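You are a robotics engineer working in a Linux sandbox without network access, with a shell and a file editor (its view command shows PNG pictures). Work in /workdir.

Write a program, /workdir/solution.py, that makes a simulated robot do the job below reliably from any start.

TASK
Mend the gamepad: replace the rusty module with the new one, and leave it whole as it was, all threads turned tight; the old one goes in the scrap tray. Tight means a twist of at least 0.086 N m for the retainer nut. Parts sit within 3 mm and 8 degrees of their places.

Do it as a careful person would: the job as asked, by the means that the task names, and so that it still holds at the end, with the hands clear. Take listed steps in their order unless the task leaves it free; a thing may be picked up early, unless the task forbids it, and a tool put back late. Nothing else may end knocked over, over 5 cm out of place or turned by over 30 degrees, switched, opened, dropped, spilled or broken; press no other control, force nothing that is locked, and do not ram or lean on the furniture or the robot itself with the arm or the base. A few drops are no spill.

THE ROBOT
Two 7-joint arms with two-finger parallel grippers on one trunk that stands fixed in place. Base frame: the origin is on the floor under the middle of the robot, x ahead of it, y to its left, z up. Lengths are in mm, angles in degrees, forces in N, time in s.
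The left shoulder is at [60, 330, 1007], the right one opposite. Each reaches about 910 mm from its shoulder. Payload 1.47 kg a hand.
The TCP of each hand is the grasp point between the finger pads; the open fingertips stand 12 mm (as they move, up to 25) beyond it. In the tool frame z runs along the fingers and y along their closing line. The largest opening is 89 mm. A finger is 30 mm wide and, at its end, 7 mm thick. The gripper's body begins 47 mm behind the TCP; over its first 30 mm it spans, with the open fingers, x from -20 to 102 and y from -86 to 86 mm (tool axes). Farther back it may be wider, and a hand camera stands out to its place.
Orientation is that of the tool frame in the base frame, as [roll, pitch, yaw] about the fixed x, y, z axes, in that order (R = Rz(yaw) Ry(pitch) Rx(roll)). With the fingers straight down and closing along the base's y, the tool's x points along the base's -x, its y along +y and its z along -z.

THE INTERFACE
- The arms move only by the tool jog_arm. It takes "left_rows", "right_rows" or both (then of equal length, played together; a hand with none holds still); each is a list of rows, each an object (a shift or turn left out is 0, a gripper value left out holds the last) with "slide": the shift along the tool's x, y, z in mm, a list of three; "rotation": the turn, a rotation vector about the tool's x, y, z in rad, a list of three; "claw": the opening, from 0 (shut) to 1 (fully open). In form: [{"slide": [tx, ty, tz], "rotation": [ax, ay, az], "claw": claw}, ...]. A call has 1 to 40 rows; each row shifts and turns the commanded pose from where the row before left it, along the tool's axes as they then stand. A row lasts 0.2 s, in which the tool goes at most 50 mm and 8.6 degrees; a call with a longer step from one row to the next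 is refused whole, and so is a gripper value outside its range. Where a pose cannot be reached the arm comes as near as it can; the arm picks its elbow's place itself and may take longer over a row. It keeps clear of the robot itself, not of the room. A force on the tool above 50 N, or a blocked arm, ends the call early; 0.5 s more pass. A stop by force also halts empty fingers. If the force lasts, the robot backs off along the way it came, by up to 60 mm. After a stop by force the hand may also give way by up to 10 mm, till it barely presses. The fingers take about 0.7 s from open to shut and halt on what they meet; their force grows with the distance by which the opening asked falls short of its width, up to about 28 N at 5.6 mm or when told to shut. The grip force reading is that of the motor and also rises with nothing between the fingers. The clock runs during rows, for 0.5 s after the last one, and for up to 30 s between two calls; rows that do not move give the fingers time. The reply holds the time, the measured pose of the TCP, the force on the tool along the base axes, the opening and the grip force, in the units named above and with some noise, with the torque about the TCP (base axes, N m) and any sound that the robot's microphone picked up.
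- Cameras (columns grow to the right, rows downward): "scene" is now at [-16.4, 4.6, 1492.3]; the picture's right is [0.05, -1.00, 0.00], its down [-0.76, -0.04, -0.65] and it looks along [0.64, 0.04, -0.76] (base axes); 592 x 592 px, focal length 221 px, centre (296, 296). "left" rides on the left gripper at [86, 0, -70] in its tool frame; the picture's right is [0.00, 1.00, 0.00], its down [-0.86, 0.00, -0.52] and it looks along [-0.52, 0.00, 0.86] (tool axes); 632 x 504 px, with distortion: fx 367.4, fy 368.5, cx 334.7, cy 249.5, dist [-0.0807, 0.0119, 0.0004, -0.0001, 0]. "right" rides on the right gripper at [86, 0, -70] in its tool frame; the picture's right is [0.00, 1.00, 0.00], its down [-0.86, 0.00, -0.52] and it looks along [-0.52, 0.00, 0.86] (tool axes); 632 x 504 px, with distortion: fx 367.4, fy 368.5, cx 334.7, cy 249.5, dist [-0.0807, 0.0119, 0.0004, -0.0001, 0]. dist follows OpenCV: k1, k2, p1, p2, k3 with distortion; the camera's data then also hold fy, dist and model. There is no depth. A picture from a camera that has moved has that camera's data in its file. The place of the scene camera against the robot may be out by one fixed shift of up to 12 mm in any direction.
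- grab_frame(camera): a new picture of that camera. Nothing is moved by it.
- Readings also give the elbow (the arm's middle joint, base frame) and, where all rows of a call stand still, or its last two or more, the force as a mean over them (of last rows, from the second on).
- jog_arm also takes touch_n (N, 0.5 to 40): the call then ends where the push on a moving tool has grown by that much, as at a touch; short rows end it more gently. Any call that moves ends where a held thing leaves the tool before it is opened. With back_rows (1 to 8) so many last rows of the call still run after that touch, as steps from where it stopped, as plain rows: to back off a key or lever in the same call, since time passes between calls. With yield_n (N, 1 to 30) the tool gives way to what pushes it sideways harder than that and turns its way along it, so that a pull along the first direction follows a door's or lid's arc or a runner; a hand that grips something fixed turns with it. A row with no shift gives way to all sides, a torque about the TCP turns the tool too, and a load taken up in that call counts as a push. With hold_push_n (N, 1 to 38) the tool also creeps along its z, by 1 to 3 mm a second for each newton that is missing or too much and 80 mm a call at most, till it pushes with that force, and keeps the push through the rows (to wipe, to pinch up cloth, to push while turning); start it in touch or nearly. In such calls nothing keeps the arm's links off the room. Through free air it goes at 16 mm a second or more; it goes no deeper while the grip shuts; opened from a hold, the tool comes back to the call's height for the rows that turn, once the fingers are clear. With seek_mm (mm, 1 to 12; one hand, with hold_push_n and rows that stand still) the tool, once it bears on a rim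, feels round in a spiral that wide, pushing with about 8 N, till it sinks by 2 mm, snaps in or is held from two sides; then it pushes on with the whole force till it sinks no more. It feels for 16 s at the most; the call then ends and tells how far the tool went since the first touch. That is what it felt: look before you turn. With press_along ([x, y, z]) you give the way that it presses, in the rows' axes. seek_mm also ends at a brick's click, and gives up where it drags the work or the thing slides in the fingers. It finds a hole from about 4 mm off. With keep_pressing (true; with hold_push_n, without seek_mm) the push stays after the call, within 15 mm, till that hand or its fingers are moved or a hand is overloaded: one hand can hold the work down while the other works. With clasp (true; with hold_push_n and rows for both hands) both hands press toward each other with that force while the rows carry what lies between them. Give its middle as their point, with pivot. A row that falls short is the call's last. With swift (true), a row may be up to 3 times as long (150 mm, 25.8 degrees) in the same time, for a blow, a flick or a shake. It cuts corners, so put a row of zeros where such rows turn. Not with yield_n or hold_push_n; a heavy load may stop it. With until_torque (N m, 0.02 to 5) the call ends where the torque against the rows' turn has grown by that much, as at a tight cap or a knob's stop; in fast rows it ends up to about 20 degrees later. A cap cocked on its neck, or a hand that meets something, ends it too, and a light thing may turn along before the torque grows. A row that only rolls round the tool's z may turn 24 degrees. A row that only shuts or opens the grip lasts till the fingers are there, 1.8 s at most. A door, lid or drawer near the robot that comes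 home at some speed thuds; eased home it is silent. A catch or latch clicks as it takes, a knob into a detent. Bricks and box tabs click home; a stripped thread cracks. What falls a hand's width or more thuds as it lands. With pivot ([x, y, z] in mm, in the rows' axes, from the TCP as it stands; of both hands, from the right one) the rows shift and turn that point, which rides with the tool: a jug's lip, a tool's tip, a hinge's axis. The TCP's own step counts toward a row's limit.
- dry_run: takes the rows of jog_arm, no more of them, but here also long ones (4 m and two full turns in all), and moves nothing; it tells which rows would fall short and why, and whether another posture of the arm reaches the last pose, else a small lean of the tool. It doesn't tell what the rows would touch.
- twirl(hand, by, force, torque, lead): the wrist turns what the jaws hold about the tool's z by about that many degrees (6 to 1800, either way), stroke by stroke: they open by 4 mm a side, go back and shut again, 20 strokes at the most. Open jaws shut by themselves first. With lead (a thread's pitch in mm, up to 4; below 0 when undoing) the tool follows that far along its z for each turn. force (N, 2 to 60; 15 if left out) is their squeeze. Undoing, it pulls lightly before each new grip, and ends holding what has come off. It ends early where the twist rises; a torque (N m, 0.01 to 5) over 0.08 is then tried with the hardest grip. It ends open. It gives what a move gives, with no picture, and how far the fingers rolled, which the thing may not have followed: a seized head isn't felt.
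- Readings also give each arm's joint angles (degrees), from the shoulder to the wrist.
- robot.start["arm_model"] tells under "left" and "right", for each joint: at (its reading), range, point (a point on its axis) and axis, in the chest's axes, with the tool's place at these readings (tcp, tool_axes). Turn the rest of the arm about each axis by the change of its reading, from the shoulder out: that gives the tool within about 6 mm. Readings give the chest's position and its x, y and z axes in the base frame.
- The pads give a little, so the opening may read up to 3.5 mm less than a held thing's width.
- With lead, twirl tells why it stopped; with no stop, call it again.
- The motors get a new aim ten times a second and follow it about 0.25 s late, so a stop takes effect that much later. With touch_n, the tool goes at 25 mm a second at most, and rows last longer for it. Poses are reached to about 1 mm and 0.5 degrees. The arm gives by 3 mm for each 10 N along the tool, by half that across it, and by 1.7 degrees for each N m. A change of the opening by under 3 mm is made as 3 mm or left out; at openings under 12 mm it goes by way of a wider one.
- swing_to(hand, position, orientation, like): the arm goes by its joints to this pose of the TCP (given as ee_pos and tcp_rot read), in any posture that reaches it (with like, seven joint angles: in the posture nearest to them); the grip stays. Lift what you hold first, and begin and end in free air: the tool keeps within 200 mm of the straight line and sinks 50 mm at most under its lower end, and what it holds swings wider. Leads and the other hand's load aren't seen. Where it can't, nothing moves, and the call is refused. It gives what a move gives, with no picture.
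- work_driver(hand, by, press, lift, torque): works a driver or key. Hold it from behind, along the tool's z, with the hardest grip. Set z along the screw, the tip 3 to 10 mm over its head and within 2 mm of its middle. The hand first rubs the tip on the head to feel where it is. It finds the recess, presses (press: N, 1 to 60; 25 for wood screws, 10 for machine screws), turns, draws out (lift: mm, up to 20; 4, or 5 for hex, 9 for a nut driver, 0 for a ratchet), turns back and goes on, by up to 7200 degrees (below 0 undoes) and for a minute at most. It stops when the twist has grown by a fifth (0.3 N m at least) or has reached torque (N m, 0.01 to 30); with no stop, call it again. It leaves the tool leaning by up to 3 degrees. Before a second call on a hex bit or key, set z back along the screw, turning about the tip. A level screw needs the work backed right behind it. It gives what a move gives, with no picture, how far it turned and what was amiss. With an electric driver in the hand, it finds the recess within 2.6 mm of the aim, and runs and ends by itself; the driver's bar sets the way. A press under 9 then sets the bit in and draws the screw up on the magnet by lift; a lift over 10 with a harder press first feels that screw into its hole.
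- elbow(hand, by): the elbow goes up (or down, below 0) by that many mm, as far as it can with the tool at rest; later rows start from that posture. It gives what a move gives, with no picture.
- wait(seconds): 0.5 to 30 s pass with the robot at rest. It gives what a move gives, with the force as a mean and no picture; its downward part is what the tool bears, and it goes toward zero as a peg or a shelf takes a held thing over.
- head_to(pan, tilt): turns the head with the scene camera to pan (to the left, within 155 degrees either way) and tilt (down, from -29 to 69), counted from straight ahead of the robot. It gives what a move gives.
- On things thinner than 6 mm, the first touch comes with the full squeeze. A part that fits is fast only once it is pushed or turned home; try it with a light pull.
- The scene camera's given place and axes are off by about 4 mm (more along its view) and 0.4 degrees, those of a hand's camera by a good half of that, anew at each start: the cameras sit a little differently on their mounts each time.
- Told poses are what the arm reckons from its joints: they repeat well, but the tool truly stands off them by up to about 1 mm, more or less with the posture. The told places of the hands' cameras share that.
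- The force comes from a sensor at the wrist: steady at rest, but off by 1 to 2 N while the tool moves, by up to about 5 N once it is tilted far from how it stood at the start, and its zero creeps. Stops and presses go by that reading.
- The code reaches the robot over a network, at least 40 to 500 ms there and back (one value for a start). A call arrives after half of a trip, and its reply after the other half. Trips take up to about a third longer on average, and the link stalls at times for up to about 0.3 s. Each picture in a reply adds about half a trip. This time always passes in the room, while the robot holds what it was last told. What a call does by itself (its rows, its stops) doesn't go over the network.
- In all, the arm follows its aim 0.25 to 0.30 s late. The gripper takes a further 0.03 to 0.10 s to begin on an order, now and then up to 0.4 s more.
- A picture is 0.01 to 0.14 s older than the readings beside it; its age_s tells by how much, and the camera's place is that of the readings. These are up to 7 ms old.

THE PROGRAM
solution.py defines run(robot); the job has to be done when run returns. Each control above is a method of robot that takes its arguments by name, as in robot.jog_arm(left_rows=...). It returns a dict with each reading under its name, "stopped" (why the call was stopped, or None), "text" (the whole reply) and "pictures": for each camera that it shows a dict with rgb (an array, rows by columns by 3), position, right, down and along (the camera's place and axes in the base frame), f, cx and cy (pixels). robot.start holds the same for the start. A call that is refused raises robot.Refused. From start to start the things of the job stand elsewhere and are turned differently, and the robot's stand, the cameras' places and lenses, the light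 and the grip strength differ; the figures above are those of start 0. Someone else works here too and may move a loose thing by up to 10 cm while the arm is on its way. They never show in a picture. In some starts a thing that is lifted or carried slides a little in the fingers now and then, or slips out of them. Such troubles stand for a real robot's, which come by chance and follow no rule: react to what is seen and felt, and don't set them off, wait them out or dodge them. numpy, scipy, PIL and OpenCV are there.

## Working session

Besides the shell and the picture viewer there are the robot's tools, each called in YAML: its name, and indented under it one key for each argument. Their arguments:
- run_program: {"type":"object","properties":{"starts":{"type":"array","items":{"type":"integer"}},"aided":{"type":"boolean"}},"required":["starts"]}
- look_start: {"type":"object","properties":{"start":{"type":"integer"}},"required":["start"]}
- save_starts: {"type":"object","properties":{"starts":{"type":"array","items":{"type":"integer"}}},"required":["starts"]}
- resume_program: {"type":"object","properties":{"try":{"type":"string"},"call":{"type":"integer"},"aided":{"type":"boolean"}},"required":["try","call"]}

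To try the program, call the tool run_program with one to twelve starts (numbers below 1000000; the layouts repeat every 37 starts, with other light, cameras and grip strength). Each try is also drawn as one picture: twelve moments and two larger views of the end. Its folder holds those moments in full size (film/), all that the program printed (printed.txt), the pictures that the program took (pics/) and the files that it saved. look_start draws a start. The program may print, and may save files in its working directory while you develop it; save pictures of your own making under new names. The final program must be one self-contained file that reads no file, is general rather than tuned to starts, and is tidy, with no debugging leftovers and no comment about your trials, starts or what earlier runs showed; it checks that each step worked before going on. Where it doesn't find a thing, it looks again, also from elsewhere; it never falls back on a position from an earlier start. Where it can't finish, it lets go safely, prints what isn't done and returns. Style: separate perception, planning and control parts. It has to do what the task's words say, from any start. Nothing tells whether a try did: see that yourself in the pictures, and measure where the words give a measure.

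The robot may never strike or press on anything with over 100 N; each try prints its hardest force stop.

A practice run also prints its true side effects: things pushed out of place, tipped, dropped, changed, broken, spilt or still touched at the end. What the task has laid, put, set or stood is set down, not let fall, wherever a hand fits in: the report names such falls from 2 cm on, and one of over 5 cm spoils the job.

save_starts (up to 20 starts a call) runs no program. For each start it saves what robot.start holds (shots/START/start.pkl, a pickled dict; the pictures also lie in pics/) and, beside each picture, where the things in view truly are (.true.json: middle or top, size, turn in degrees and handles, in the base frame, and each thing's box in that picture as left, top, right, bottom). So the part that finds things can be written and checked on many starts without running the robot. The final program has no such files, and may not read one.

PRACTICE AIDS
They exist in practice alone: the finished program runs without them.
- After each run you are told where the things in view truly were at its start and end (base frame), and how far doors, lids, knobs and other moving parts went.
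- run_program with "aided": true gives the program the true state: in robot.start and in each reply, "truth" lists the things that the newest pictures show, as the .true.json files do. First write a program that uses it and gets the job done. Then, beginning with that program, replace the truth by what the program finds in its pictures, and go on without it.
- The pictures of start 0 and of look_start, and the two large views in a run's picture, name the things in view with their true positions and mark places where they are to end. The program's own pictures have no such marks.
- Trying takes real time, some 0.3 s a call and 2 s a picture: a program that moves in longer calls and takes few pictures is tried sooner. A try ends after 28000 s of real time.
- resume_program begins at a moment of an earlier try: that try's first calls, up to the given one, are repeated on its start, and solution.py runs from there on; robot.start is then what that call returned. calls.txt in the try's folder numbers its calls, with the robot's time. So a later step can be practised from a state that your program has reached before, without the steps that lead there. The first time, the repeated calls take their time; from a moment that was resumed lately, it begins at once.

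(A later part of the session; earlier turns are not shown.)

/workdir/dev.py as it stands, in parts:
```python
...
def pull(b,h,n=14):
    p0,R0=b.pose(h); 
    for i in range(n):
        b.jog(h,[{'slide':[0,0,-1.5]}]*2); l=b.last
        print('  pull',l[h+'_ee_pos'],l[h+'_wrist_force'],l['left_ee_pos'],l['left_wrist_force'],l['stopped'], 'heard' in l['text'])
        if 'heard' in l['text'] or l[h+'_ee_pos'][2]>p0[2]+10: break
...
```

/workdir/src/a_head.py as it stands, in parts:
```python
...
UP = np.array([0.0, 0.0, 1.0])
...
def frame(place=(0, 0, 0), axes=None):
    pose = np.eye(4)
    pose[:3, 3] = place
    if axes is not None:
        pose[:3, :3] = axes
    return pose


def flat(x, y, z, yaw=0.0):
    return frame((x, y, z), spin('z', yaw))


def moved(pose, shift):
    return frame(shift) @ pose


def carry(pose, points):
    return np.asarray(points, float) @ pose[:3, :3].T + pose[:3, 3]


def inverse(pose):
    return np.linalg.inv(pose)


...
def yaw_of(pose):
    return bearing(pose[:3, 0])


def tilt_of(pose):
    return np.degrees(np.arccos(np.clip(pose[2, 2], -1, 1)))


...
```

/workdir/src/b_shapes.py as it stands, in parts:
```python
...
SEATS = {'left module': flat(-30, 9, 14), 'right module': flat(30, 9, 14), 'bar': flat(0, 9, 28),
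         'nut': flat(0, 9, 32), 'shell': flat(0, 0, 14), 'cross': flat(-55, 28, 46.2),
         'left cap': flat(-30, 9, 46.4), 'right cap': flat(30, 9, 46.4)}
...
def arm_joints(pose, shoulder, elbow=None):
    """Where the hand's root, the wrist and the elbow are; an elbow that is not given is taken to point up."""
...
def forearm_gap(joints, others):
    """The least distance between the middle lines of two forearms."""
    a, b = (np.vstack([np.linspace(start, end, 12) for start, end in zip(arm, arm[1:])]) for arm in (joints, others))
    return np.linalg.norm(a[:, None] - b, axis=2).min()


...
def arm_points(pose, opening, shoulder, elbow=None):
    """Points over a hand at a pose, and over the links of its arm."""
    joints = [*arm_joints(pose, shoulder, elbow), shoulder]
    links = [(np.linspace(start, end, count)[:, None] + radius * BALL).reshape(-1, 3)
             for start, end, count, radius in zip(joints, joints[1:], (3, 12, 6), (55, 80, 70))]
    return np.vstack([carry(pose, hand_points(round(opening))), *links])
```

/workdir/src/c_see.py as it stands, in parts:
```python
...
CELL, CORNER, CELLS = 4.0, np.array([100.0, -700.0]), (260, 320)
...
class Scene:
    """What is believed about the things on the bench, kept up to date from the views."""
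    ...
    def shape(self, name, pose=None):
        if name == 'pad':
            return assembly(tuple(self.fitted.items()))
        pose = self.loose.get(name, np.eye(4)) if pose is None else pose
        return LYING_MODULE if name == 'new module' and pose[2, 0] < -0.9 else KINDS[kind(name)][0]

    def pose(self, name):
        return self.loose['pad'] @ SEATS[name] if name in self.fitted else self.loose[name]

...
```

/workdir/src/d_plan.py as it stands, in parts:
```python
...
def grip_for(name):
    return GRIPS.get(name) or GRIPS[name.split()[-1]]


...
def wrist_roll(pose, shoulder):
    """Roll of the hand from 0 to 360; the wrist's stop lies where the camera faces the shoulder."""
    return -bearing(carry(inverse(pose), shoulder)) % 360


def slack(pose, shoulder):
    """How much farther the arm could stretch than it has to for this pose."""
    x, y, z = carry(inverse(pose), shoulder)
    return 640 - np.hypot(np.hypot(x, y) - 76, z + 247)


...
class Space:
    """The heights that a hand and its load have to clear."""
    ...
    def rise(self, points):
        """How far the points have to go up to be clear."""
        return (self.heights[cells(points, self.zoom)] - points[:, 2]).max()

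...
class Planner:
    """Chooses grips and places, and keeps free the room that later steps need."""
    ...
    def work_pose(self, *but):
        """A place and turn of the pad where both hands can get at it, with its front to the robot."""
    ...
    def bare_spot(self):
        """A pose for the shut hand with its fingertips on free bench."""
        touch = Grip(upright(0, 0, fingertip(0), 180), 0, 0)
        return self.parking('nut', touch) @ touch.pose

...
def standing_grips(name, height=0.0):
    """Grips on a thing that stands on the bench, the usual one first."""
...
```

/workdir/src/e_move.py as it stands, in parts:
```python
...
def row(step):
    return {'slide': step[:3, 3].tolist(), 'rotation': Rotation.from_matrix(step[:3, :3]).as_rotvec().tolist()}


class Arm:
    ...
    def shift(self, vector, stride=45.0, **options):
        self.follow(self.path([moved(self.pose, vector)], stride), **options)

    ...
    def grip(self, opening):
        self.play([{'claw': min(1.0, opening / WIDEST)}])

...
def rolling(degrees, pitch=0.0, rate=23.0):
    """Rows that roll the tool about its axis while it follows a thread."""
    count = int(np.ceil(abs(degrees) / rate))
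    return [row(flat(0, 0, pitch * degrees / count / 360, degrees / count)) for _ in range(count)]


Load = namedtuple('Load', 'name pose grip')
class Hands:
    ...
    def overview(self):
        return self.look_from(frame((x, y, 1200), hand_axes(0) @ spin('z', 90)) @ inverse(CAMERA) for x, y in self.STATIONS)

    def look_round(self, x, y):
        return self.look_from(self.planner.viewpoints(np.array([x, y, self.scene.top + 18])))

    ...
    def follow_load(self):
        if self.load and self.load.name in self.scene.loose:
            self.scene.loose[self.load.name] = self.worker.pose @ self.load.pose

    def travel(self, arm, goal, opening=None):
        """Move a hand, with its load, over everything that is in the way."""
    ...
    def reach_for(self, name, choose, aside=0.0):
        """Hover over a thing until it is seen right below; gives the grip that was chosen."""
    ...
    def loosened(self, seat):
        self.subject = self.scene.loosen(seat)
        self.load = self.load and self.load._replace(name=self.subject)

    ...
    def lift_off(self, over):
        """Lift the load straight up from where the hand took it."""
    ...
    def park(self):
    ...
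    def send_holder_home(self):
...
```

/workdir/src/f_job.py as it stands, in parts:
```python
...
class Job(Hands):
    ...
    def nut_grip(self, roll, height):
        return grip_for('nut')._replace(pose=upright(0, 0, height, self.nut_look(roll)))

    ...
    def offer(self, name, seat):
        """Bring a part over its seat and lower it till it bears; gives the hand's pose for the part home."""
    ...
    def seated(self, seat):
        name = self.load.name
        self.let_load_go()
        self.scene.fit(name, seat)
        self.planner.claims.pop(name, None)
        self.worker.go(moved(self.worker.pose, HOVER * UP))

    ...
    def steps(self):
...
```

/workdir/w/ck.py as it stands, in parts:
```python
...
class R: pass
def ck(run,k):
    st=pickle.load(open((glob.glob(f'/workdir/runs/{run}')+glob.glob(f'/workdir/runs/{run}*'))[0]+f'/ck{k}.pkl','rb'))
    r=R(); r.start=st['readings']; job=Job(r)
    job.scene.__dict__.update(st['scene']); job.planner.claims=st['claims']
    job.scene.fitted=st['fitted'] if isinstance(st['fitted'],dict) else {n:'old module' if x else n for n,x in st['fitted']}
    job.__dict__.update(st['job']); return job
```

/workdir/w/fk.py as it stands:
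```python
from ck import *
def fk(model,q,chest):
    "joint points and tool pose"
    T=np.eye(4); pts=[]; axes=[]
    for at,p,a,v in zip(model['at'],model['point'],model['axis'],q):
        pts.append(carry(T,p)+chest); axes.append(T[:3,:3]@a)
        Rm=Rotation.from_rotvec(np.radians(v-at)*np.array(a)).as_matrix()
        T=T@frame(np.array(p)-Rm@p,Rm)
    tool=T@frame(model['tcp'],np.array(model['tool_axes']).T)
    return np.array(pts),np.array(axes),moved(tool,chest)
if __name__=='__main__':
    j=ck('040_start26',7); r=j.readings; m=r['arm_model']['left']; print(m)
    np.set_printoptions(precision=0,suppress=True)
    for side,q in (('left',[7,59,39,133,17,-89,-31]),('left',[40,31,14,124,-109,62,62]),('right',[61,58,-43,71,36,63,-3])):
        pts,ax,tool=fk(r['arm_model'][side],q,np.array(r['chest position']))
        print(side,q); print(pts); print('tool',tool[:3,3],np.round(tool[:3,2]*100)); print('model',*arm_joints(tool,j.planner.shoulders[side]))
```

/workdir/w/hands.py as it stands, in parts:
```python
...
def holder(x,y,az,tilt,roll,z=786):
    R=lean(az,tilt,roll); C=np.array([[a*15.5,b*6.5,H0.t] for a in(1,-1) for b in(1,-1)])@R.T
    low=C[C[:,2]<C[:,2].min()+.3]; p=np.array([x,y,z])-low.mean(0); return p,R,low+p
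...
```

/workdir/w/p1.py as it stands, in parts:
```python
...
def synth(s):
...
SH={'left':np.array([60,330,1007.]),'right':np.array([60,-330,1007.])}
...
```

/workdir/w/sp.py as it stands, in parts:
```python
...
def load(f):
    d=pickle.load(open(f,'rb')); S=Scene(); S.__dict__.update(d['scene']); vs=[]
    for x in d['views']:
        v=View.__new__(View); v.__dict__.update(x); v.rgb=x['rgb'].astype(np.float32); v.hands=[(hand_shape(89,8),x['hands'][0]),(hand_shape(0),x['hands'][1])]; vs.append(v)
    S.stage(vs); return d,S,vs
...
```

```bash
cd /workdir && cat t/dev.py t/x6.py mk.py build.py; cat w/ck.py w/g3.py w/p2.py
```

```text
import pickle, time, traceback, sys, os, inspect
RESUME=None; STOP=None; DROPS=(); SEED=0; SAVE=True
#CONFIG
class Spy:
    def __init__(s,robot,n): s._r=robot; s.n=n; s.start=robot.start; s.Refused=robot.Refused; s.f=open('log.txt','w')
    def log(s,*a): print(*a,file=s.f,flush=True)
    job=None; known={}; rel=None
    def truth(s,r):
        if not r.get('truth') or not s.job or 'right_ee_pos' not in r: return
        load=s.job.load; hand=frame(r['right_ee_pos'],spin('xyz',r['right_tcp_rot']))
        ts=[t for t in r['truth'] if 'centre' in t and any(w in t['name'] for w in ('gamepad','module','shell','cross','thumb','retainer','tray'))]
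        key={'pad':'body','shell':'shell','cap':'cap','cross':'cross','nut':'nut','bar':'bar','module':'module','old module':'module'}[kind(load.name)] if load else None
        if load:
            exp=carry(hand@load.pose,s.job.scene.shape(load.name).middle if load.name!='pad' else BODY.middle)
            c=[t for t in ts if key in t['name']]
            if c:
                t=min(c,key=lambda t:length(t['centre']-exp)); d=(t['centre']-exp)@hand[:3,:3]
                if s.rel is None or s.rel[0]!=load.name or length(d-s.rel[1])>1.6 or abs(t['tilt']-s.rel[2])>2:
                    s.log('      TRUE load',load.name,'off(tool)',d.round(1),'tilt',t['tilt'],'yaw',t['yaw'],'at',t['centre']); s.rel=(load.name,d,t['tilt'])
        else: s.rel=None
        for t in ts:
            if key and (key in t['name'] or load.name=='pad'): s.known.pop(t['name'],None); continue
            if t['name'] in('module','thumb cap'):
                old=s.known.setdefault(t['name'],[])
                if old and min(length(np.subtract(t['centre'],o)) for o in old)>4: s.log('      TRUE new place',t['name'],t['centre'],t['yaw'],'tilt',t['tilt'])
                old.append(t['centre']); continue
            o=s.known.get(t['name'])
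            if o and length(np.subtract(t['centre'],o))>4: s.log('      TRUE moved',t['name'],o,'->',t['centre'],t['yaw'],'tilt',t['tilt'])
            s.known[t['name']]=t['centre']
    step=0; counts={}
    def inject(s,name,k,who):
        load=s.job and s.job.load
        if not (name=='jog_arm' and load and 'right_rows' in k and 'travel' in who): return False
        key=(s.step,load.name); s.counts[key]=s.counts.get(key,0)+1
        if s.counts[key]>1 or key not in DROPS: return False
        rng=np.random.default_rng(int(abs(s.job.worker.pose[0,3])*10)+SEED); rows=k['right_rows']; n=int(rng.integers(len(rows)))
        rows=[dict(r) for r in rows[:n+2]]; rows[n]['claw']=min(1,(s.job.worker.width+14)/89)
        k['right_rows']=rows+[{}]; s.log('   INJECT',key,n,'of',len(rows)); return True
    def __getattr__(s,name):
        fn=getattr(s._r,name)
        def call(**k):
            who='>'.join([f.function for f in inspect.stack(0)[1:9] if f.function not in('play','follow','run','<lambda>','<listcomp>','<module>','dev_run','_run_code','_run_module_as_main')][:4][::-1])
            hit=s.inject(name,k,who)
            r=fn(**k); s.n+=1; s.last=r
            if hit: r['stopped']='test: it has left the tool'
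            s.truth(r)
            if name=='grab_frame': s.log(s.n,who,'PIC'); return r
            h='left' if 'left_rows' in k or k.get('hand')=='left' else 'right'
            x=[l for l in r['text'].split('\n') if not l.startswith(('stopped in','left_','right_','t:','chest','head','left joints','right joints','truth'))]
            s.log(s.n,who,h[0].upper(),'t',r['t'],r.get(h+'_ee_pos'),'F',r.get(h+'_wrist_force'),'Mz',r[h+'_moment'][2],'w',r[h+'_width'],('STOP '+r['stopped'][:70]) if r['stopped'] else '',*x,('q '+str([round(q) for q in r[h+'_joint angles']]))+' el '+str(round(r[h+'_elbow'][2])) if 'travel' in who or (h=='left' and who.endswith('press')) else '')
            return r
        return call
def dev_run(robot):
    state=pickle.load(open(RESUME,'rb')) if RESUME else None
    spy=Spy(robot,state['n'] if state else 0)
    if state: spy.start={**state['readings'],**robot.start}
    job=Job(spy); first=0; spy.job=job
    if state:
        job.scene.__dict__.update(state['scene']); job.planner.claims=state['claims']; first=state['k']; job.holder.pressing=state.get('pressing',-UP if state['holding'] else None)
        job.scene.fitted=state['fitted'] if isinstance(state['fitted'],dict) else {n:'old module' if r else n for n,r in state['fitted']}
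        job.__dict__.update(state['job']); job.planner.to_pull=state.get('to_pull',set()); job.holding=HOLDS[state['holding'][0]][state['holding'][1]] if state['holding'] else None
    acc=Scene.accept
    def accept(self,name,pose,share):
        old=self.loose.get(name); spy.log('    see',name,pose[:3,3].round(1),round(yaw_of(pose),1),'share',round(share,2),'' if old is None else (pose[:3,3]-old[:3,3]).round(1)); return acc(self,name,pose,share)
    Scene.accept=accept
    fnd=Hands.find
    def find(self,name):
        fnd(self,name); p=self.scene.pose(name); m=carry(p,self.scene.shape(name).middle); ts=[t for t in getattr(spy,'last',{}).get('truth',[]) if 'centre' in t and name.split()[-1] in t['name']]
        t=min(ts,key=lambda t:length(t['centre']-m)) if ts else None
        spy.log('    FOUND',name,m.round(1),'tilt',round(tilt_of(p)),*(('err',(m-t['centre']).round(1),'true tilt',t['tilt']) if t else ()))
    Hands.find=find
    spt=Scene.spot
    def spot(self,views,name):
        if SAVE: pickle.dump(dict(name=name,views=[dict(rgb=v.rgb.astype(np.float16),told=v.told,pose=v.pose,lens=v.lens,warp=v.warp,hands=[p for _,p in v.hands]) for v in views],truth=spy.last.get('truth'),scene=self.__dict__),open(f'spot{spy.n}.pkl','wb'))
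        return spt(self,views,name)
    Scene.spot=spot
    cho=Planner.choose
    def choose(self,name,grips,hand):
        g=cho(self,name,grips,hand)
        if g.cost not in(0,50): spy.log('    GRIP',name,'lean',round(180-tilt_of(self.scene.pose(name)@g.pose)),'w',round(g.width),'rest',round(tilt_of(g.rest)),'cost',round(g.cost))
        return g
    Planner.choose=choose
    globals()['LOG']=spy.log
    steps=job.steps()
    for k in range(first,len(steps) if STOP is None else STOP):
        text,step=steps[k]; spy.step=k; spy.log('=====',k,text,'call',spy.n)
        pickle.dump(dict(n=spy.n,k=k,readings={a:b for a,b in job.readings.items() if a!='pictures'},scene={a:b for a,b in job.scene.__dict__.items() if a!='fitted'},
            fitted=dict(job.scene.fitted),claims=job.planner.claims,pressing=job.holder.pressing,to_pull=job.planner.to_pull,holding=next(((n,k) for n in HOLDS for k,h in enumerate(HOLDS[n]) if h is job.holding),None),
            job={a:b for a,b in job.__dict__.items() if a not in('robot','readings','worker','holder','scene','planner','load','holding','view')}),open(f'ck{k}.pkl','wb'))
        try: getattr(job,'persist',lambda s:s())(step)
        except Exception as e:
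            spy.log(traceback.format_exc()); print('FAILED step',k,text,repr(e)); spy.grab_frame(camera='right'); spy.grab_frame(camera='scene'); return
    spy.log('mount',job.scene.mount.round(2),'top',job.scene.top)
    k=len(steps) if STOP is None else STOP
    pickle.dump(dict(n=spy.n,k=k,readings={a:b for a,b in job.readings.items() if a!='pictures'},scene={a:b for a,b in job.scene.__dict__.items() if a!='fitted'},
            fitted=dict(job.scene.fitted),claims=job.planner.claims,pressing=job.holder.pressing,to_pull=job.planner.to_pull,holding=next(((n,k) for n in HOLDS for k,h in enumerate(HOLDS[n]) if h is job.holding),None),
            job={a:b for a,b in job.__dict__.items() if a not in('robot','readings','worker','holder','scene','planner','load','holding','view')}),open(f'ck{k}.pkl','wb'))
    spy.log('=====',k,'end call',spy.n); print('done to step',k)
run=dev_run
DROPS={(4,'left cap'),(6,'cross'),(8,'nut'),(9,'bar')}
"""mk.py [run:step] [stop] [extra.py]: dev build"""
import sys,glob,pickle
parts=[open(f).read().rstrip('\n') for f in sorted(glob.glob('/workdir/src/?_*.py'))]
cfg=''
for a in sys.argv[1:]:
    if ':' in a:
        r,k=a.split(':'); d=glob.glob(f'/workdir/runs/{r}*' if '_' not in r else f'/workdir/runs/{r}')[0]; f=f'{d}/ck{k}.pkl'; cfg+=f'RESUME={f!r}\n'; print('resume',d.split('/')[-1],'call',pickle.load(open(f,'rb'))['n'])
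    elif a.isdigit(): cfg+=f'STOP={a}\n'
    else: cfg+=open(a).read()+'\n'
parts.append(open('/workdir/t/dev.py').read().replace('#CONFIG',cfg))
open('/workdir/solution.py','w').write('\n\n\n'.join(parts)+'\n'); compile(open('/workdir/solution.py').read(),'solution.py','exec')
import sys,glob
parts=[open(f).read().rstrip('\n') for f in sorted(glob.glob('/workdir/src/?_*.py'))]
if len(sys.argv)>1: parts.append(open(sys.argv[1]).read().rstrip('\n'))
open('/workdir/solution.py','w').write('\n\n\n'.join(parts)+'\n')
compile(open('/workdir/solution.py').read(),'solution.py','exec')
import sys,glob,pickle,numpy as np
src='\n\n'.join(open(f).read() for f in sorted(glob.glob('/workdir/src/?_*.py')))
import types
M=types.ModuleType('solution'); M.__dict__['LOG']=print; exec(compile(src,'src','exec'),M.__dict__)
globals().update({k:v for k,v in M.__dict__.items() if not k.startswith('__')})
class R: pass
def ck(run,k):
    st=pickle.load(open((glob.glob(f'/workdir/runs/{run}')+glob.glob(f'/workdir/runs/{run}*'))[0]+f'/ck{k}.pkl','rb'))
    r=R(); r.start=st['readings']; job=Job(r)
    job.scene.__dict__.update(st['scene']); job.planner.claims=st['claims']
    job.scene.fitted=st['fitted'] if isinstance(st['fitted'],dict) else {n:'old module' if x else n for n,x in st['fitted']}
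    job.__dict__.update(st['job']); return job
from ck import *
np.set_printoptions(precision=1,suppress=True)
job=ck('047_start16',4); S=job.scene; Pl=job.planner; pad=S.pose('pad'); sh=Pl.shoulders['left']
hold=Pl.hold('left cap',pad,Pl.spaces('pad')); goal=moved(pad@hold,18*UP); gw=Pl.gateway(goal); rest=Hands.RESTS['left']
print(goal[:3,3],gw[:3,3],sideways(goal,sh),slack(gw,sh),slack(rest,sh),slack(goal,sh))
wp=arm_points(Hands.RESTS['right'],89,Pl.shoulders['right'])
for m in (18,10,4):
    sp=Space(S,[],wp,m,50); print(m,'rise rest',sp.rise(arm_points(rest,0,sh)),'gw',sp.rise(arm_points(gw,0,sh)))
    for z in (1110,1150,1200,1260):
        ps=job.holder.path([moved(gw,(z-gw[2,3])*UP)],15.0,moved(rest,(z-rest[2,3])*UP))
        print('  ',z,'slack',round(min(slack(p,sh) for p in ps)),round(max(slack(p,sh) for p in ps)),'rise',round(max(sp.rise(arm_points(p,0,sh)) for p in ps)))
print(job.holder.pose[:3,3],job.holder.read('elbow'),S.heights.max())
from p1 import *
def sim(s):
    global S,Pl,log
    S=synth(s); Pl=Planner(S,SH); log=[]; home=S.loose['pad']; t=time.time()
    b=Pl.bare_spot(); v=[round(np.degrees(np.arccos(-p[2,2]))) for p in Pl.viewpoints(carry(home,(0,10,20)))]
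    wp=Pl.work_pose('new module'); Pl.reserve(wp)
    gap=lambda T:CELL*ndimage.distance_transform_edt(S.extent)[cells(carry(T,BODY.points))].min(); log.append(f'edge {gap(wp):.0f} work {wp[:2,3].round()} {yaw_of(wp):.0f} d{apart(wp,home)[0]:.0f}')
    if Space(S,['pad'],margin=14).clears(carry(wp,BODY.points)): S.loose['pad']=wp
    else: log.append('FIRST')
    hand=upright(500,-100,900,180); n='new module'
    for _ in range(4):
        log.append(f'v{len(list(Pl.viewpoints(carry(S.pose(n),(0,0,20))*(1,1,0)+(0,0,S.top+18))))}')
        if Pl.is_ready(n): break
        g=Pl.choose(n,Pl.rescue_grips(n),hand); log.append(f'w{g.width:.0f}l{180-tilt_of(S.pose(n)@g.pose):.0f}>{tilt_of(g.rest):.0f}')
        p=Pl.parking(n,g); S.loose[n]=flat(*p[:2,3],S.top,yaw_of(p)) if tilt_of(p)<60 else p
    else: log.append('LOOP')
    Pl.claim(n,S.loose[n])
    S.loose['pad']=wp; hold=None
    for n in('left cap','right cap','cross','shell','nut','bar'):
        Pl.to_pull.discard(n); Pl.claim_work(wp)
        h=None
        if n in HOLDS:
            if hold is None or not any(hold is x for x in HOLDS[n]): hold=Pl.hold(n,wp,Pl.spaces('pad'))
            if hold is None: raise Trouble('no hold '+n)
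            h=wp@hold
            if n in('left cap','shell'): log.append(f'[{sideways(h,SH["left"]):.0f} up{Pl.gateway(h)[2,3]-h[2,3]:.0f}]')
            if n=='shell':
                axis,homewards=bearing(-h[:3,2]),bearing(SH['left']-h[:3,3]); h=moved(h,110*heading(axis+np.clip(wrap(homewards-axis),-25,15)))
        try: p=Pl.parking(n,grip_for(n),h)
        except Trouble: log.append('HOME'); p=Pl.parking(n,grip_for(n))
        del S.fitted[n]; S.loose[n]=p; Pl.claims.pop(n,None)
        if not Pl.is_ready(n): log.append('UNREADY')
        log.append(f'{length(p[:2,3]-SH["right"][:2]):.0f}')
    for n in('left module','right module'):
        h=Pl.hold(n,wp,Pl.spaces('pad')); log.append('NOHOLD' if h is None else f'[{sideways(wp@h,SH["left"]):.0f}]')
        
    h=Pl.hold('left module',wp,Pl.spaces('pad')); S.fitted['left module']='old module'; S.loosen('left module'); Pl.to_pull=set(); Pl.claim_work(wp)
    try: Pl.parking('old module',GRIPS['module'],wp@h)
    except Trouble: log.append('OLDHOME')
    d=Pl.drop_point(GRIPS['module']); log.append(f'tray tilt {np.degrees(np.arccos(d[2,2])):.0f}')
    log.append(f'{Pl.workable(wp,Space(S,["pad"],margin=5))} {time.time()-t:.1f}s')
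    return S,log
def pic():
    im=np.ascontiguousarray(draw(S)); m=np.zeros(CELLS,bool)
    for c in Pl.claims.values(): m[cells(c[c[:,2]<740+48])]=True
    m=cv2.resize(m.astype(np.uint8),None,fx=2,fy=2,interpolation=0)[::-1,::-1][20:,60:-40]>0
    im[m]=(255,0,255); im=np.ascontiguousarray(im[70:430,60:500]); cv2.putText(im,str(s),(5,20),0,.7,(255,255,255),2); return im
ims=[]
for s in map(int,sys.argv[1:]) if len(sys.argv)>1 else range(37):
    try: sim(s); print(s,*log,flush=True)
    except Trouble as e: print(s,*log,'TROUBLE',e,flush=True)
    ims.append(pic())
mont(ims[:12],'/workdir/v/a.png',4)
```

```bash
cd /workdir && cat w/p1.py; cat lg.sh sm.py; cat w/q1.py w/q2.py
```

```text
from m3 import *
import pickle
MAPS=pickle.load(open('/workdir/w/maps.pkl','rb'))
LEAF={0:(727,197),3:(763,233),4:(763,162),11:(727,197),14:(692,162),15:(692,162),23:(727,56),36:(727,56)}
def synth(s):
    T=truth(f'start{s}'); S=Scene()
    if s in MAPS: m=MAPS[s]
    elif s==16: m=MAPS[34]
    elif s==27: m=MAPS[26]
    elif 'leaflet' not in T: m=MAPS[21]
    else:
        l=np.array(T['leaflet'][0][:2]); k=min(LEAF,key=lambda k:abs((l-LEAF[k]).sum())+.3*length(l-LEAF[k])); d=np.round((l-LEAF[k])/CELL).astype(int)
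        m=[np.roll(a,tuple(d),(0,1)) for a in MAPS[k]]
    S.extent,S.bare,S.heights=m
    c,y=T['gamepad body']; S.loose['pad']=flat(*c[:2],740,y)
    c,y=T['scrap tray']; S.loose['tray']=flat(*c[:2],740,y)
    c,y=T['module']; S.loose['new module']=flat(*c[:2],740,y+MY)@frame((-13,0,0))@ON_ITS_SIDE
    return S
MY=0
SH={'left':np.array([60,330,1007.]),'right':np.array([60,-330,1007.])}
if __name__=='__main__':
  for r in sorted(glob.glob('/workdir/runs/022_start*'))[:4]:
    S=scene_of(r); print(r,bearing(S.loose['new module'][:3,2]),truth(r)['module'])
#!/bin/bash
# lg.sh run [from-step] [to-step]
f=$(ls -d /workdir/runs/$1* | head -1)/log.txt
awk -v k="${2:--1}" -v e="${3:-99}" '/^=====/{on=($2>=k && $2<=e)} on' $f | sed -E 's/STOP stopped in row ([0-9]+) \([a-z]+ hand\): the force on the tool changed.*/TOUCH/; s/stopped in row [0-9]+ \([a-z]+ hand\): //; s/^([0-9]+) [a-z_>]*>([a-z_]+>[a-z_]+) /\1 \2 /; s/ t [0-9.]+ / /; s/, / /g; s/([0-9]\.[0-9]{2})[0-9]+/\1/g' | grep -v -e 'PIC$' -e '>settle' -e '^  *File' -e '^  *[~^]' | cut -c1-${W:-150}
#!/usr/bin/env python3
"""sm.py RUNPREFIX: one-glance summary of each try"""
import sys,glob,re
T=0
for d in sorted(sum([glob.glob(f'/workdir/runs/{a}*') for a in sys.argv[1:]],[])):
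    try: L=open(d+'/log.txt').read().split('\n')
    except: print(d,'no log'); continue
    step=-1; pulls={}; out=[]; snaps={}; mz=0; shares=[]; proud={}; strokes=0; hold={}; prev=None
    for l in L:
        m=re.match(r'===== (\d+)',l)
        if m: step=int(m[1]); continue
        m=re.search(r'\] F \[(.*?)\] Mz (\S+) w (\S+)',l)
        if m:
            F=[float(x) for x in m[1].split(',')]
            if 'pull>' in l: pulls[step]=max(pulls.get(step,0),-F[2])
            if re.search(r'bear_down>press L|pull_off>press L',l): hold[step]=[round(f) for f in F]
            if 'screw_on' in l: mz=max(mz,float(m[2]))
            if step==8 and re.search(r'unscrew R',l): strokes+=1
            h=re.search(r'heard: (.*?)( stops so far.*)?$',l)
            if h and not(('pull>' in l and h[1].strip()=='pop')): snaps.setdefault(step,[]).append(l.split()[1].split('>')[-1]+':'+h[1].strip())
            if 'STOP' in l and 'changed by as' not in l or 'out of reach' in l or 'leant' in l: out.append(f'{step}: '+re.sub(r'\] F.*?(STOP|out of)',r'] \1',l)[:170])
        m=re.match(r'\s+see (.*?) \[.*share (\S+) ?(.*)',l)
        if m and (float(m[2])<(.55 if m[1]!='tray' else .35)): shares.append(f'{step}:{m[1]} {m[2]}')
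        m=re.match(r'\s+(proud|felt|pressed) (\S+)',l)
        if m: proud.setdefault(step,[]).append(m[1][:2]+f'{float(m[2]):.1f}')
        if 'MISHAP' in l or 'Error' in l: out.append(f'{step}: {l[:150]}')
        if 'TRUE' in l and T: out.append(f'{step}: {l.strip()[:150]}') if False else None
    print('##',d.split('/')[-1],'last step',step,'pull',{k:round(v) for k,v in pulls.items()},'Mz',mz,'unscrew calls',strokes)
    print('   hold',hold); print('   seat',*[f'{k}:'+','.join(v) for k,v in proud.items()])
    print('   heard',*[f'{k}:'+','.join(v) for k,v in snaps.items()])
    if shares: print('   low',*shares[:10])
    for o in out[:12]: print('   ',o)
from fk import *
import re,glob
np.set_printoptions(precision=0,suppress=True)
for d in sorted(glob.glob('/workdir/runs/040_*')+glob.glob('/workdir/runs/03[5-9]_*')):
    try: j=ck(d.split('/')[-1],3)
    except Exception as e: continue
    r=j.readings; step=0; seen=set()
    for l in open(d+'/log.txt'):
        if l.startswith('====='): step=int(l.split()[1])
        m=re.search(r'bring_holder>travel>go L .* q (\[.*\])',l)
        if m and step not in seen:
            seen.add(step); q=eval(m.group(1)); pts,ax,tool=fk(r['arm_model']['left'],q,np.array(r['chest position'])); sh=j.planner.shoulders['left']
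            aside=wrap(bearing(-tool[:3,2])-bearing(sh-carry(tool,-247*UP))); mo=arm_joints(tool,sh)
            print(d[-11:],step,q,'aside',round(aside),'tilt',round(np.degrees(np.arccos(-tool[2,2]))),'tool',tool[:3,3],'wrist',pts[4],'dW',pts[4]-mo[1],'dE',pts[3]-mo[2])
from fk import *
import re,glob,sys
np.set_printoptions(precision=0,suppress=True)
def line(js): return np.vstack([np.linspace(a,b,15) for a,b in zip(js,js[1:])])
def gap(a,b): return np.linalg.norm(line(a)[:,None]-line(b),axis=2).min()
for d in sorted(glob.glob(f'/workdir/runs/{sys.argv[1]}_*')):
    j=ck(d.split('/')[-1],3); r=j.readings; step=0; Q={}; out={}
    for l in open(d+'/log.txt'):
        if l.startswith('====='): step=int(l.split()[1])
        m=re.search(r' ([LR]) t .* q (\[.*\])',l)
        if m:
            side='left' if m.group(1)=='L' else 'right'; pts,ax,tool=fk(r['arm_model'][side],eval(m.group(2)),np.array(r['chest position'])); sh=j.planner.shoulders[side]
            Q[side]=([carry(tool,-247*UP),pts[4],pts[3]],list(arm_joints(tool,sh)))
            if len(Q)==2:
                g=gap(Q['left'][0],Q['right'][0]); key=(step,'p' if 'set_down' in l else '')
                if g<260 and g<out.get(key,(999,))[0]: out[key]=(round(g),round(gap(Q['left'][1],Q['right'][1])),round(length(Q['right'][0][2]-Q['right'][1][2])))
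    print(d[-7:],' '.join(f'{k[0]}{k[1]}:{v[0]}/{v[1]}/e{v[2]}' for k,v in out.items()))
```

```bash
cd /workdir/w && cat > p3.py <<'EOF'
"""whole job, kinematics only"""
from p1 import *
import ck as CK
M=CK.M
base=CK.ck('047_start16',3).readings
M.LOG=lambda *a:None
class MArm(M.Arm):
    def put(s,p):
        old=s.pose; s.readings[s.side+'_ee_pos']=p[:3,3].copy(); s.readings[s.side+'_tcp_rot']=Rotation.from_matrix(p[:3,:3]).as_euler('xyz',degrees=True)
        s.readings[s.side+'_elbow']=arm_joints(p,s.shoulder)[2]; q=list(s.readings[s.side+'_joint angles']); q[6]=M.wrist_roll(p,s.shoulder)-175; s.readings[s.side+'_joint angles']=q; s.readings['stopped']=None
    def play(s,rows,**k):
        p=s.pose; ST['rows']+=len(rows)
        for r in rows:
            p=p@frame(r.get('slide',(0,0,0)),Rotation.from_rotvec(r.get('rotation',(0,0,0))).as_matrix())
            if 'claw' in r: s.readings[s.side+'_width']=r['claw']*89
            sl=M.slack(p,s.shoulder)
            if sl<ST['slack'][0]: ST['slack']=(round(sl),ST['step'],s.side)
            o=ST['job'].holder if s.side=='right' else ST['job'].worker
            g=M.forearm_gap(arm_joints(p,s.shoulder),arm_joints(o.pose,o.shoulder))
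            if g<ST['gap'][0]: ST['gap']=(round(g),ST['step'],s.side)
            ST['z']=max(ST['z'],(round(p[2,3]),ST['step'],s.side)) if ST['step']>1 and s.side=='right' else ST['z']
        s.put(p)
    def lower(s,goal,beyond=0.,slow=3.): s.put(goal); return beyond>0
    def press(s): s.pressing=-UP; s.sounds='snap'
    def let_up(s):
        if s.pressing is not None: s.pressing=None; s.shift(10*UP)
    def pull(s,l): s.shift(6*UP); return True
    def raise_elbow(s,w): pass
    def tug(s): return True
class MJob(M.Job):
    def look(s): s.follow_load()
    def locate(s,n): return True
    def check_load(s): pass
    def find(s,n): list(s.look_round(*carry(s.scene.pose(n),s.scene.shape(n).middle)[:2]))
    def take(s,name,grip):
        s.worker.put(s.scene.pose(name)@grip.pose); s.readings['right_width']=grip.width; s.load=M.Load(name,inverse(grip.pose),grip)
    def set_down(s,pose):
        n=s.load.name; super().set_down(pose); p=s.scene.loose[n]
        if tilt_of(p)<60 and n!='old module': s.scene.loose[n]=flat(*p[:2,3],s.scene.top,yaw_of(p))
    def survey(s):
        s.holder.put(s.RESTS['left']); s.readings['left_width']=0; list(s.overview())
    def gauge(s):
        g=s.planner.bare_spot(); s.travel(s.worker,moved(g,40*UP),0); list(s.look_round(*carry(s.scene.pose('pad'),(0,10,0))[:2])); s.home=s.scene.pose('pad')
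    def unscrew(s):
        s.send_holder_home(); s.take('nut',s.reach_for('nut',lambda:s.nut_grip(-135,28))); s.worker.play(M.rolling(-270)); s.loosened('nut'); s.lift_off(s.worker.pose); s.park()
    def screw_on(s):
        s.offer('nut','nut'); s.seated('nut'); s.reach_for('nut',lambda:s.nut_grip(135,29))
    def find_rust(s):
        s.travel(s.worker,moved(s.scene.pose('pad')@SEATS['bar']@grip_for('bar').pose,90*UP),89); s.rusty=RUSTY; s.scene.fitted[RUSTY]='old module'; s.planner.to_pull={RUSTY}
M.Arm=MArm; M.Scene.track=lambda s,v,n:True
RUSTY='right module' if 'R' in sys.argv else 'left module'
for s in [int(a) for a in sys.argv[1:] if a.isdigit()] or range(37):
    r=CK.R(); r.start={**base,'left_wrist_force':np.zeros(3),'right_wrist_force':np.zeros(3)}; job=MJob(r); job.scene.__dict__.update(synth(s).__dict__); t=time.time()
    ST=dict(rows=0,slack=(999,),gap=(999,),z=(0,),job=job,step=0); out=''
    try:
        for k,(text,step) in enumerate(job.steps()): ST['step']=k; step()
    except M.Trouble as e: out=f'TROUBLE {k} {e}'
    print(s,'rows',ST['rows'],'slack',ST['slack'],'gap',ST['gap'],'z',ST['z'],f'{time.time()-t:.0f}s',out,flush=True)
EOF
(timeout 550 python3 p3.py $(seq 0 18) > o1.txt 2>&1 &) ; timeout 550 python3 p3.py $(seq 19 36) > o2.txt 2>&1; sleep 15; cat o1.txt o2.txt
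```

```text
0 rows 1238 slack (29, 16, 'right') gap (201, 6, 'right') z (980, 19, 'right') 6s 
1 rows 1289 slack (18, 11, 'right') gap (193, 6, 'right') z (980, 19, 'right') 9s 
2 rows 1245 slack (45, 17, 'right') gap (226, 6, 'right') z (980, 19, 'right') 5s 
3 rows 1253 slack (27, 3, 'right') gap (201, 6, 'right') z (980, 19, 'right') 5s 
4 rows 1161 slack (20, 11, 'right') gap (181, 11, 'right') z (980, 19, 'right') 49s 
5 rows 1165 slack (23, 3, 'right') gap (203, 11, 'right') z (980, 19, 'right') 5s 
6 rows 1267 slack (18, 3, 'right') gap (188, 6, 'right') z (980, 19, 'right') 34s 
7 rows 1144 slack (24, 6, 'right') gap (185, 6, 'right') z (980, 19, 'right') 43s 
8 rows 1311 slack (33, 6, 'right') gap (212, 6, 'right') z (980, 19, 'right') 7s 
9 rows 1222 slack (36, 3, 'right') gap (212, 6, 'right') z (980, 19, 'right') 6s 
10 rows 1303 slack (47, 3, 'right') gap (209, 6, 'right') z (980, 19, 'right') 6s 
11 rows 1291 slack (27, 11, 'right') gap (205, 6, 'right') z (980, 19, 'right') 6s 
12 rows 1182 slack (30, 3, 'right') gap (198, 6, 'right') z (980, 19, 'right') 4s 
13 rows 1310 slack (8, 3, 'right') gap (207, 11, 'right') z (980, 19, 'right') 6s 
19 rows 1304 slack (20, 11, 'right') gap (197, 6, 'right') z (980, 19, 'right') 6s 
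20 rows 1317 slack (27, 16, 'right') gap (196, 6, 'right') z (980, 19, 'right') 6s 
21 rows 1166 slack (17, 3, 'right') gap (183, 6, 'right') z (980, 19, 'right') 20s 
22 rows 1197 slack (-4, 3, 'right') gap (200, 6, 'right') z (980, 19, 'right') 4s 
23 rows 1345 slack (30, 6, 'right') gap (219, 6, 'right') z (980, 19, 'right') 5s 
24 rows 1315 slack (23, 16, 'right') gap (181, 6, 'right') z (980, 19, 'right') 22s 
25 rows 1288 slack (55, 0, 'right') gap (214, 11, 'right') z (980, 19, 'right') 5s 
26 rows 237 slack (34, 1, 'right') gap (331, 0, 'right') z (968, 2, 'right') 18s TROUBLE 2 no grip suits the pad
27 rows 1164 slack (34, 11, 'right') gap (199, 6, 'right') z (980, 19, 'right') 5s 
28 rows 1271 slack (35, 16, 'right') gap (204, 11, 'right') z (980, 19, 'right') 5s 
29 rows 1271 slack (31, 16, 'right') gap (197, 6, 'right') z (980, 19, 'right') 5s 
30 rows 1218 slack (38, 3, 'right') gap (211, 11, 'right') z (980, 19, 'right') 5s 
31 rows 1301 slack (22, 3, 'right') gap (213, 6, 'right') z (980, 19, 'right') 6s 
32 rows 1300 slack (21, 16, 'right') gap (187, 6, 'right') z (980, 19, 'right') 21s 
33 rows 1276 slack (24, 16, 'right') gap (203, 6, 'right') z (980, 19, 'right') 6s 
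34 rows 1226 slack (17, 3, 'right') gap (155, 4, 'left') z (980, 19, 'right') 17s 
35 rows 1284 slack (20, 19, 'right') gap (190, 6, 'right') z (980, 19, 'right') 12s 
36 rows 1275 slack (31, 3, 'right') gap (221, 6, 'right') z (980, 19, 'right') 6s 
```

```bash
cd /workdir/w && sleep 20; tail -n 6 o1.txt; cat > g4.py <<'EOF'
from p1 import *
np.set_printoptions(precision=1,suppress=True)
S=synth(26); Pl=Planner(S,SH); wp=Pl.work_pose('new module'); print(S.pose('pad')[:3,3],yaw_of(S.pose('pad')),wp[:3,3],yaw_of(wp), S.pose('new module')[:3,3], S.pose('tray')[:3,3])
for g in standing_grips('pad',14.):
    for nm,P in(('now',S.pose('pad')),('goal',wp)):
        p=P@g.pose; print(nm,round(slack(p,SH['right'])),round(slack(moved(p,70*UP),SH['right'])),round(wrist_roll(p,SH['right'])),[round(Space(S,['pad'],margin=m).rise(arm_points(p,g.opening,SH['right'])),1) for m in(5,2)],end=' | ')
    print()
EOF
python3 g4.py; python3 p2.py 26 16 34 27
```

```text
10 rows 1303 slack (47, 3, 'right') gap (209, 6, 'right') z (980, 19, 'right') 6s 
11 rows 1291 slack (27, 11, 'right') gap (205, 6, 'right') z (980, 19, 'right') 6s 
12 rows 1182 slack (30, 3, 'right') gap (198, 6, 'right') z (980, 19, 'right') 4s 
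13 rows 1310 slack (8, 3, 'right') gap (207, 11, 'right') z (980, 19, 'right') 6s 
14 rows 1221 slack (33, 6, 'right') gap (212, 6, 'right') z (980, 19, 'right') 5s 
15 rows 1234 slack (51, 8, 'left') gap (200, 6, 'right') z (980, 19, 'right') 5s 
[693.  12. 740.] 7.0 [516.  -4. 740.] -69.00796443401138 [577.7  37.9 750. ] [432. -22. 740.]
now -125 -131 22 [np.float64(-26.5), np.float64(-26.5)] | goal 155 150 92 [np.float64(-0.6), np.float64(-5.6)] | 
now 86 86 210 [np.float64(-26.5), np.float64(-26.5)] | goal 99 93 292 [np.float64(3.0), np.float64(1.5)] | 
now -11 -18 23 [np.float64(-35.5), np.float64(-35.5)] | goal 137 128 104 [np.float64(-6.0), np.float64(-7.5)] | 
now -11 -18 203 [np.float64(-35.5), np.float64(-35.5)] | goal 137 128 284 [np.float64(-6.0), np.float64(-7.5)] | 
26 edge 72 work [516.  -4.] -69 d178 FIRST v5 w20l55>0 v5 [74 up60] 678 634 680 [35 up60] 744 577 615 [35] [35] tray tilt 0 False 23.4s
16 edge 72 work [ 596. -164.] -63 d66 v5 w20l20>90 v5 w20l35>0 v5 [81 up60] 682 646 657 [48 up60] 741 540 498 [62] [48] tray tilt 0 False 34.9s
34 edge 52 work [ 564. -180.] -74 d46 v5 w20l35>0 v5 [78 up60] 587 644 682 [37 up60] 642 540 462 [50] [37] tray tilt 0 False 13.7s
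27 edge 32 work [452. -44.] -78 d235 v5 w20l55>0 v5 [73 up60] 526 626 605 [33 up60] 712 446 565 [49] [33] tray tilt 0 False 3.2s
```

View /workdir/v/a.png

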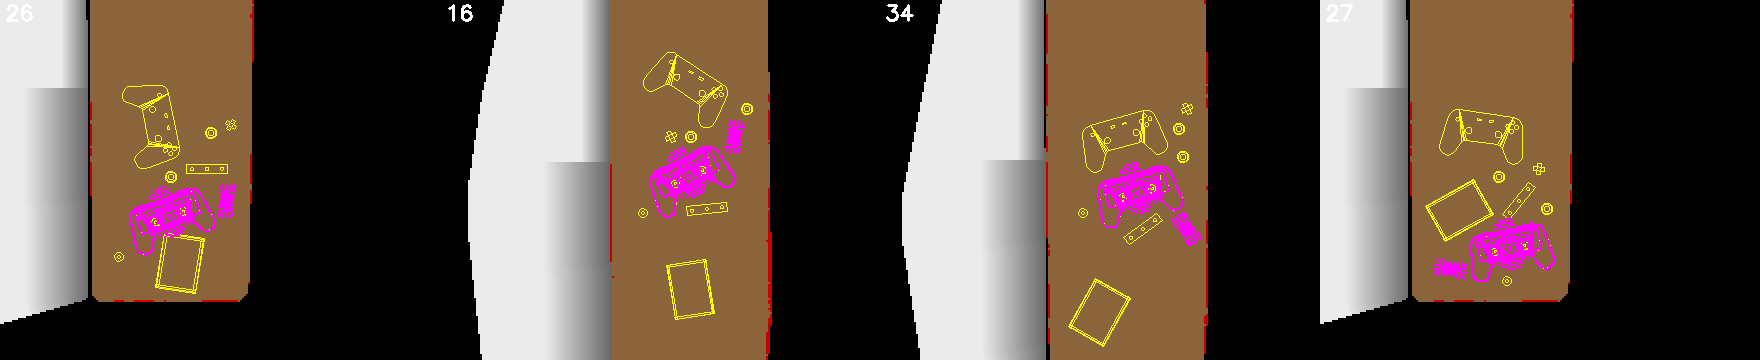

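```bash
cd /workdir/w && tail -n 4 o1.txt; python3 - <<'EOF'
from p1 import *
for s in range(37):
    S=synth(s); e=np.argwhere(S.extent)*CELL+CORNER; h=np.argwhere(S.heights>150)*CELL+CORNER
    print(s,'bench',e.min(0),e.max(0),'tall',*((h.min(0),h.max(0)) if len(h) else ()))
EOF
```

```text
15 rows 1234 slack (51, 8, 'left') gap (200, 6, 'right') z (980, 19, 'right') 5s 
16 rows 1253 slack (4, 7, 'left') gap (156, 7, 'left') z (980, 19, 'right') 35s 
17 rows 1249 slack (27, 11, 'right') gap (206, 6, 'right') z (980, 19, 'right') 5s 
18 rows 1281 slack (27, 16, 'right') gap (198, 6, 'right') z (980, 19, 'right') 5s 
0 bench [ 292. -680.] [1056.  272.] tall [ 540. -212.] [1060.  516.]
1 bench [ 352. -624.] [1048.  244.] tall [ 600. -136.] [1060.  512.]
2 bench [ 244. -672.] [1024.  172.] tall [ 500. -496.] [1056.  508.]
3 bench [ 320. -624.] [1056.  308.] tall [ 572. -136.] [1060.  520.]
4 bench [ 324. -676.] [1056.  244.] tall [ 592. -204.] [1048.  524.]
5 bench [ 256. -676.] [1052.  240.] tall [ 500. -296.] [1060.  516.]
6 bench [ 356. -580.] [1040.  268.] tall [ 628. -140.] [1060.  504.]
7 bench [ 320. -672.] [1052.  240.] tall [ 560. -212.] [1048.  516.]
8 bench [ 288. -700.] [1088.  576.] tall [ 532. -320.] [1092.  476.]
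9 bench [ 252. -680.] [1052.  244.] tall [ 496. -284.] [1056.  512.]
10 bench [ 252. -680.] [1052.  244.] tall [ 496. -284.] [1056.  512.]
11 bench [ 288. -680.] [1052.  280.] tall [ 536. -204.] [1060.  520.]
12 bench [ 292. -680.] [1056.  272.] tall [ 540. -212.] [1060.  516.]
13 bench [ 292. -680.] [1056.  272.] tall [ 540. -212.] [1060.  516.]
14 bench [ 252. -680.] [1052.  244.] tall [ 496. -284.] [1056.  512.]
15 bench [ 248. -676.] [1052.  244.] tall [ 496. -292.] [1060.  516.]
16 bench [ 212. -324.] [1048.   -4.] tall [192.  24.] [1060.  280.]
17 bench [ 292. -680.] [1056.  272.] tall [ 540. -212.] [1060.  516.]
18 bench [ 292. -680.] [1056.  272.] tall [ 540. -212.] [1060.  516.]
19 bench [ 320. -624.] [1056.  308.] tall [ 572. -136.] [1060.  520.]
20 bench [ 320. -624.] [1056.  308.] tall [ 572. -136.] [1060.  520.]
21 bench [ 388. -556.] [1052.  280.] tall [732. -80.] [1060.  500.]
22 bench [ 292. -680.] [1056.  272.] tall [ 540. -212.] [1060.  516.]
23 bench [ 284. -676.] [1040.  132.] tall [ 544. -360.] [1052.  384.]
24 bench [ 388. -556.] [1052.  280.] tall [732. -80.] [1060.  500.]
25 bench [ 248. -640.] [1004.  168.] tall [ 508. -324.] [1016.  420.]
26 bench [ 356. -168.] [1056.  156.] tall [264. 188.] [1060.  520.]
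27 bench [ 356. -168.] [1056.  156.] tall [264. 188.] [1060.  520.]
28 bench [ 292. -680.] [1056.  272.] tall [ 540. -212.] [1060.  516.]
29 bench [ 292. -680.] [1056.  272.] tall [ 540. -212.] [1060.  516.]
30 bench [ 252. -680.] [1052.  244.] tall [ 496. -284.] [1056.  512.]
31 bench [ 324. -700.] [1124.  576.] tall [ 568. -356.] [1128.  440.]
32 bench [ 320. -624.] [1056.  308.] tall [ 572. -136.] [1060.  520.]
33 bench [ 292. -680.] [1056.  272.] tall [ 540. -212.] [1060.  516.]
34 bench [ 204. -316.] [1048.    4.] tall [192.  32.] [1056.  292.]
35 bench [ 392. -696.] [1128.  236.] tall [ 644. -208.] [1132.  448.]
36 bench [ 284. -676.] [1052.  128.] tall [ 540. -364.] [1052.  388.]
```

```bash
cd /workdir && ls shots | head -50 | tr '\n' ' '; python3 - <<'EOF'
import cv2,glob,numpy as np
ims=[]
for s in (0,2,16,26,31,35):
    f=glob.glob(f'/workdir/shots/*{s}/pics/*scene.png'); f=[x for x in f if x.split('/')[-3] in (f'start{s}',str(s))]
    ims.append(cv2.imread(f[0]))
cv2.imwrite('/workdir/v/a.png',np.vstack([np.hstack(ims[:3]),np.hstack(ims[3:])]))
EOF
```

```text
0 1 10 11 12 13 14 15 16 17 18 19 2 20 21 22 23 24 25 26 27 28 29 3 30 31 32 33 34 35 36 4 5 6 7 8 9 
```

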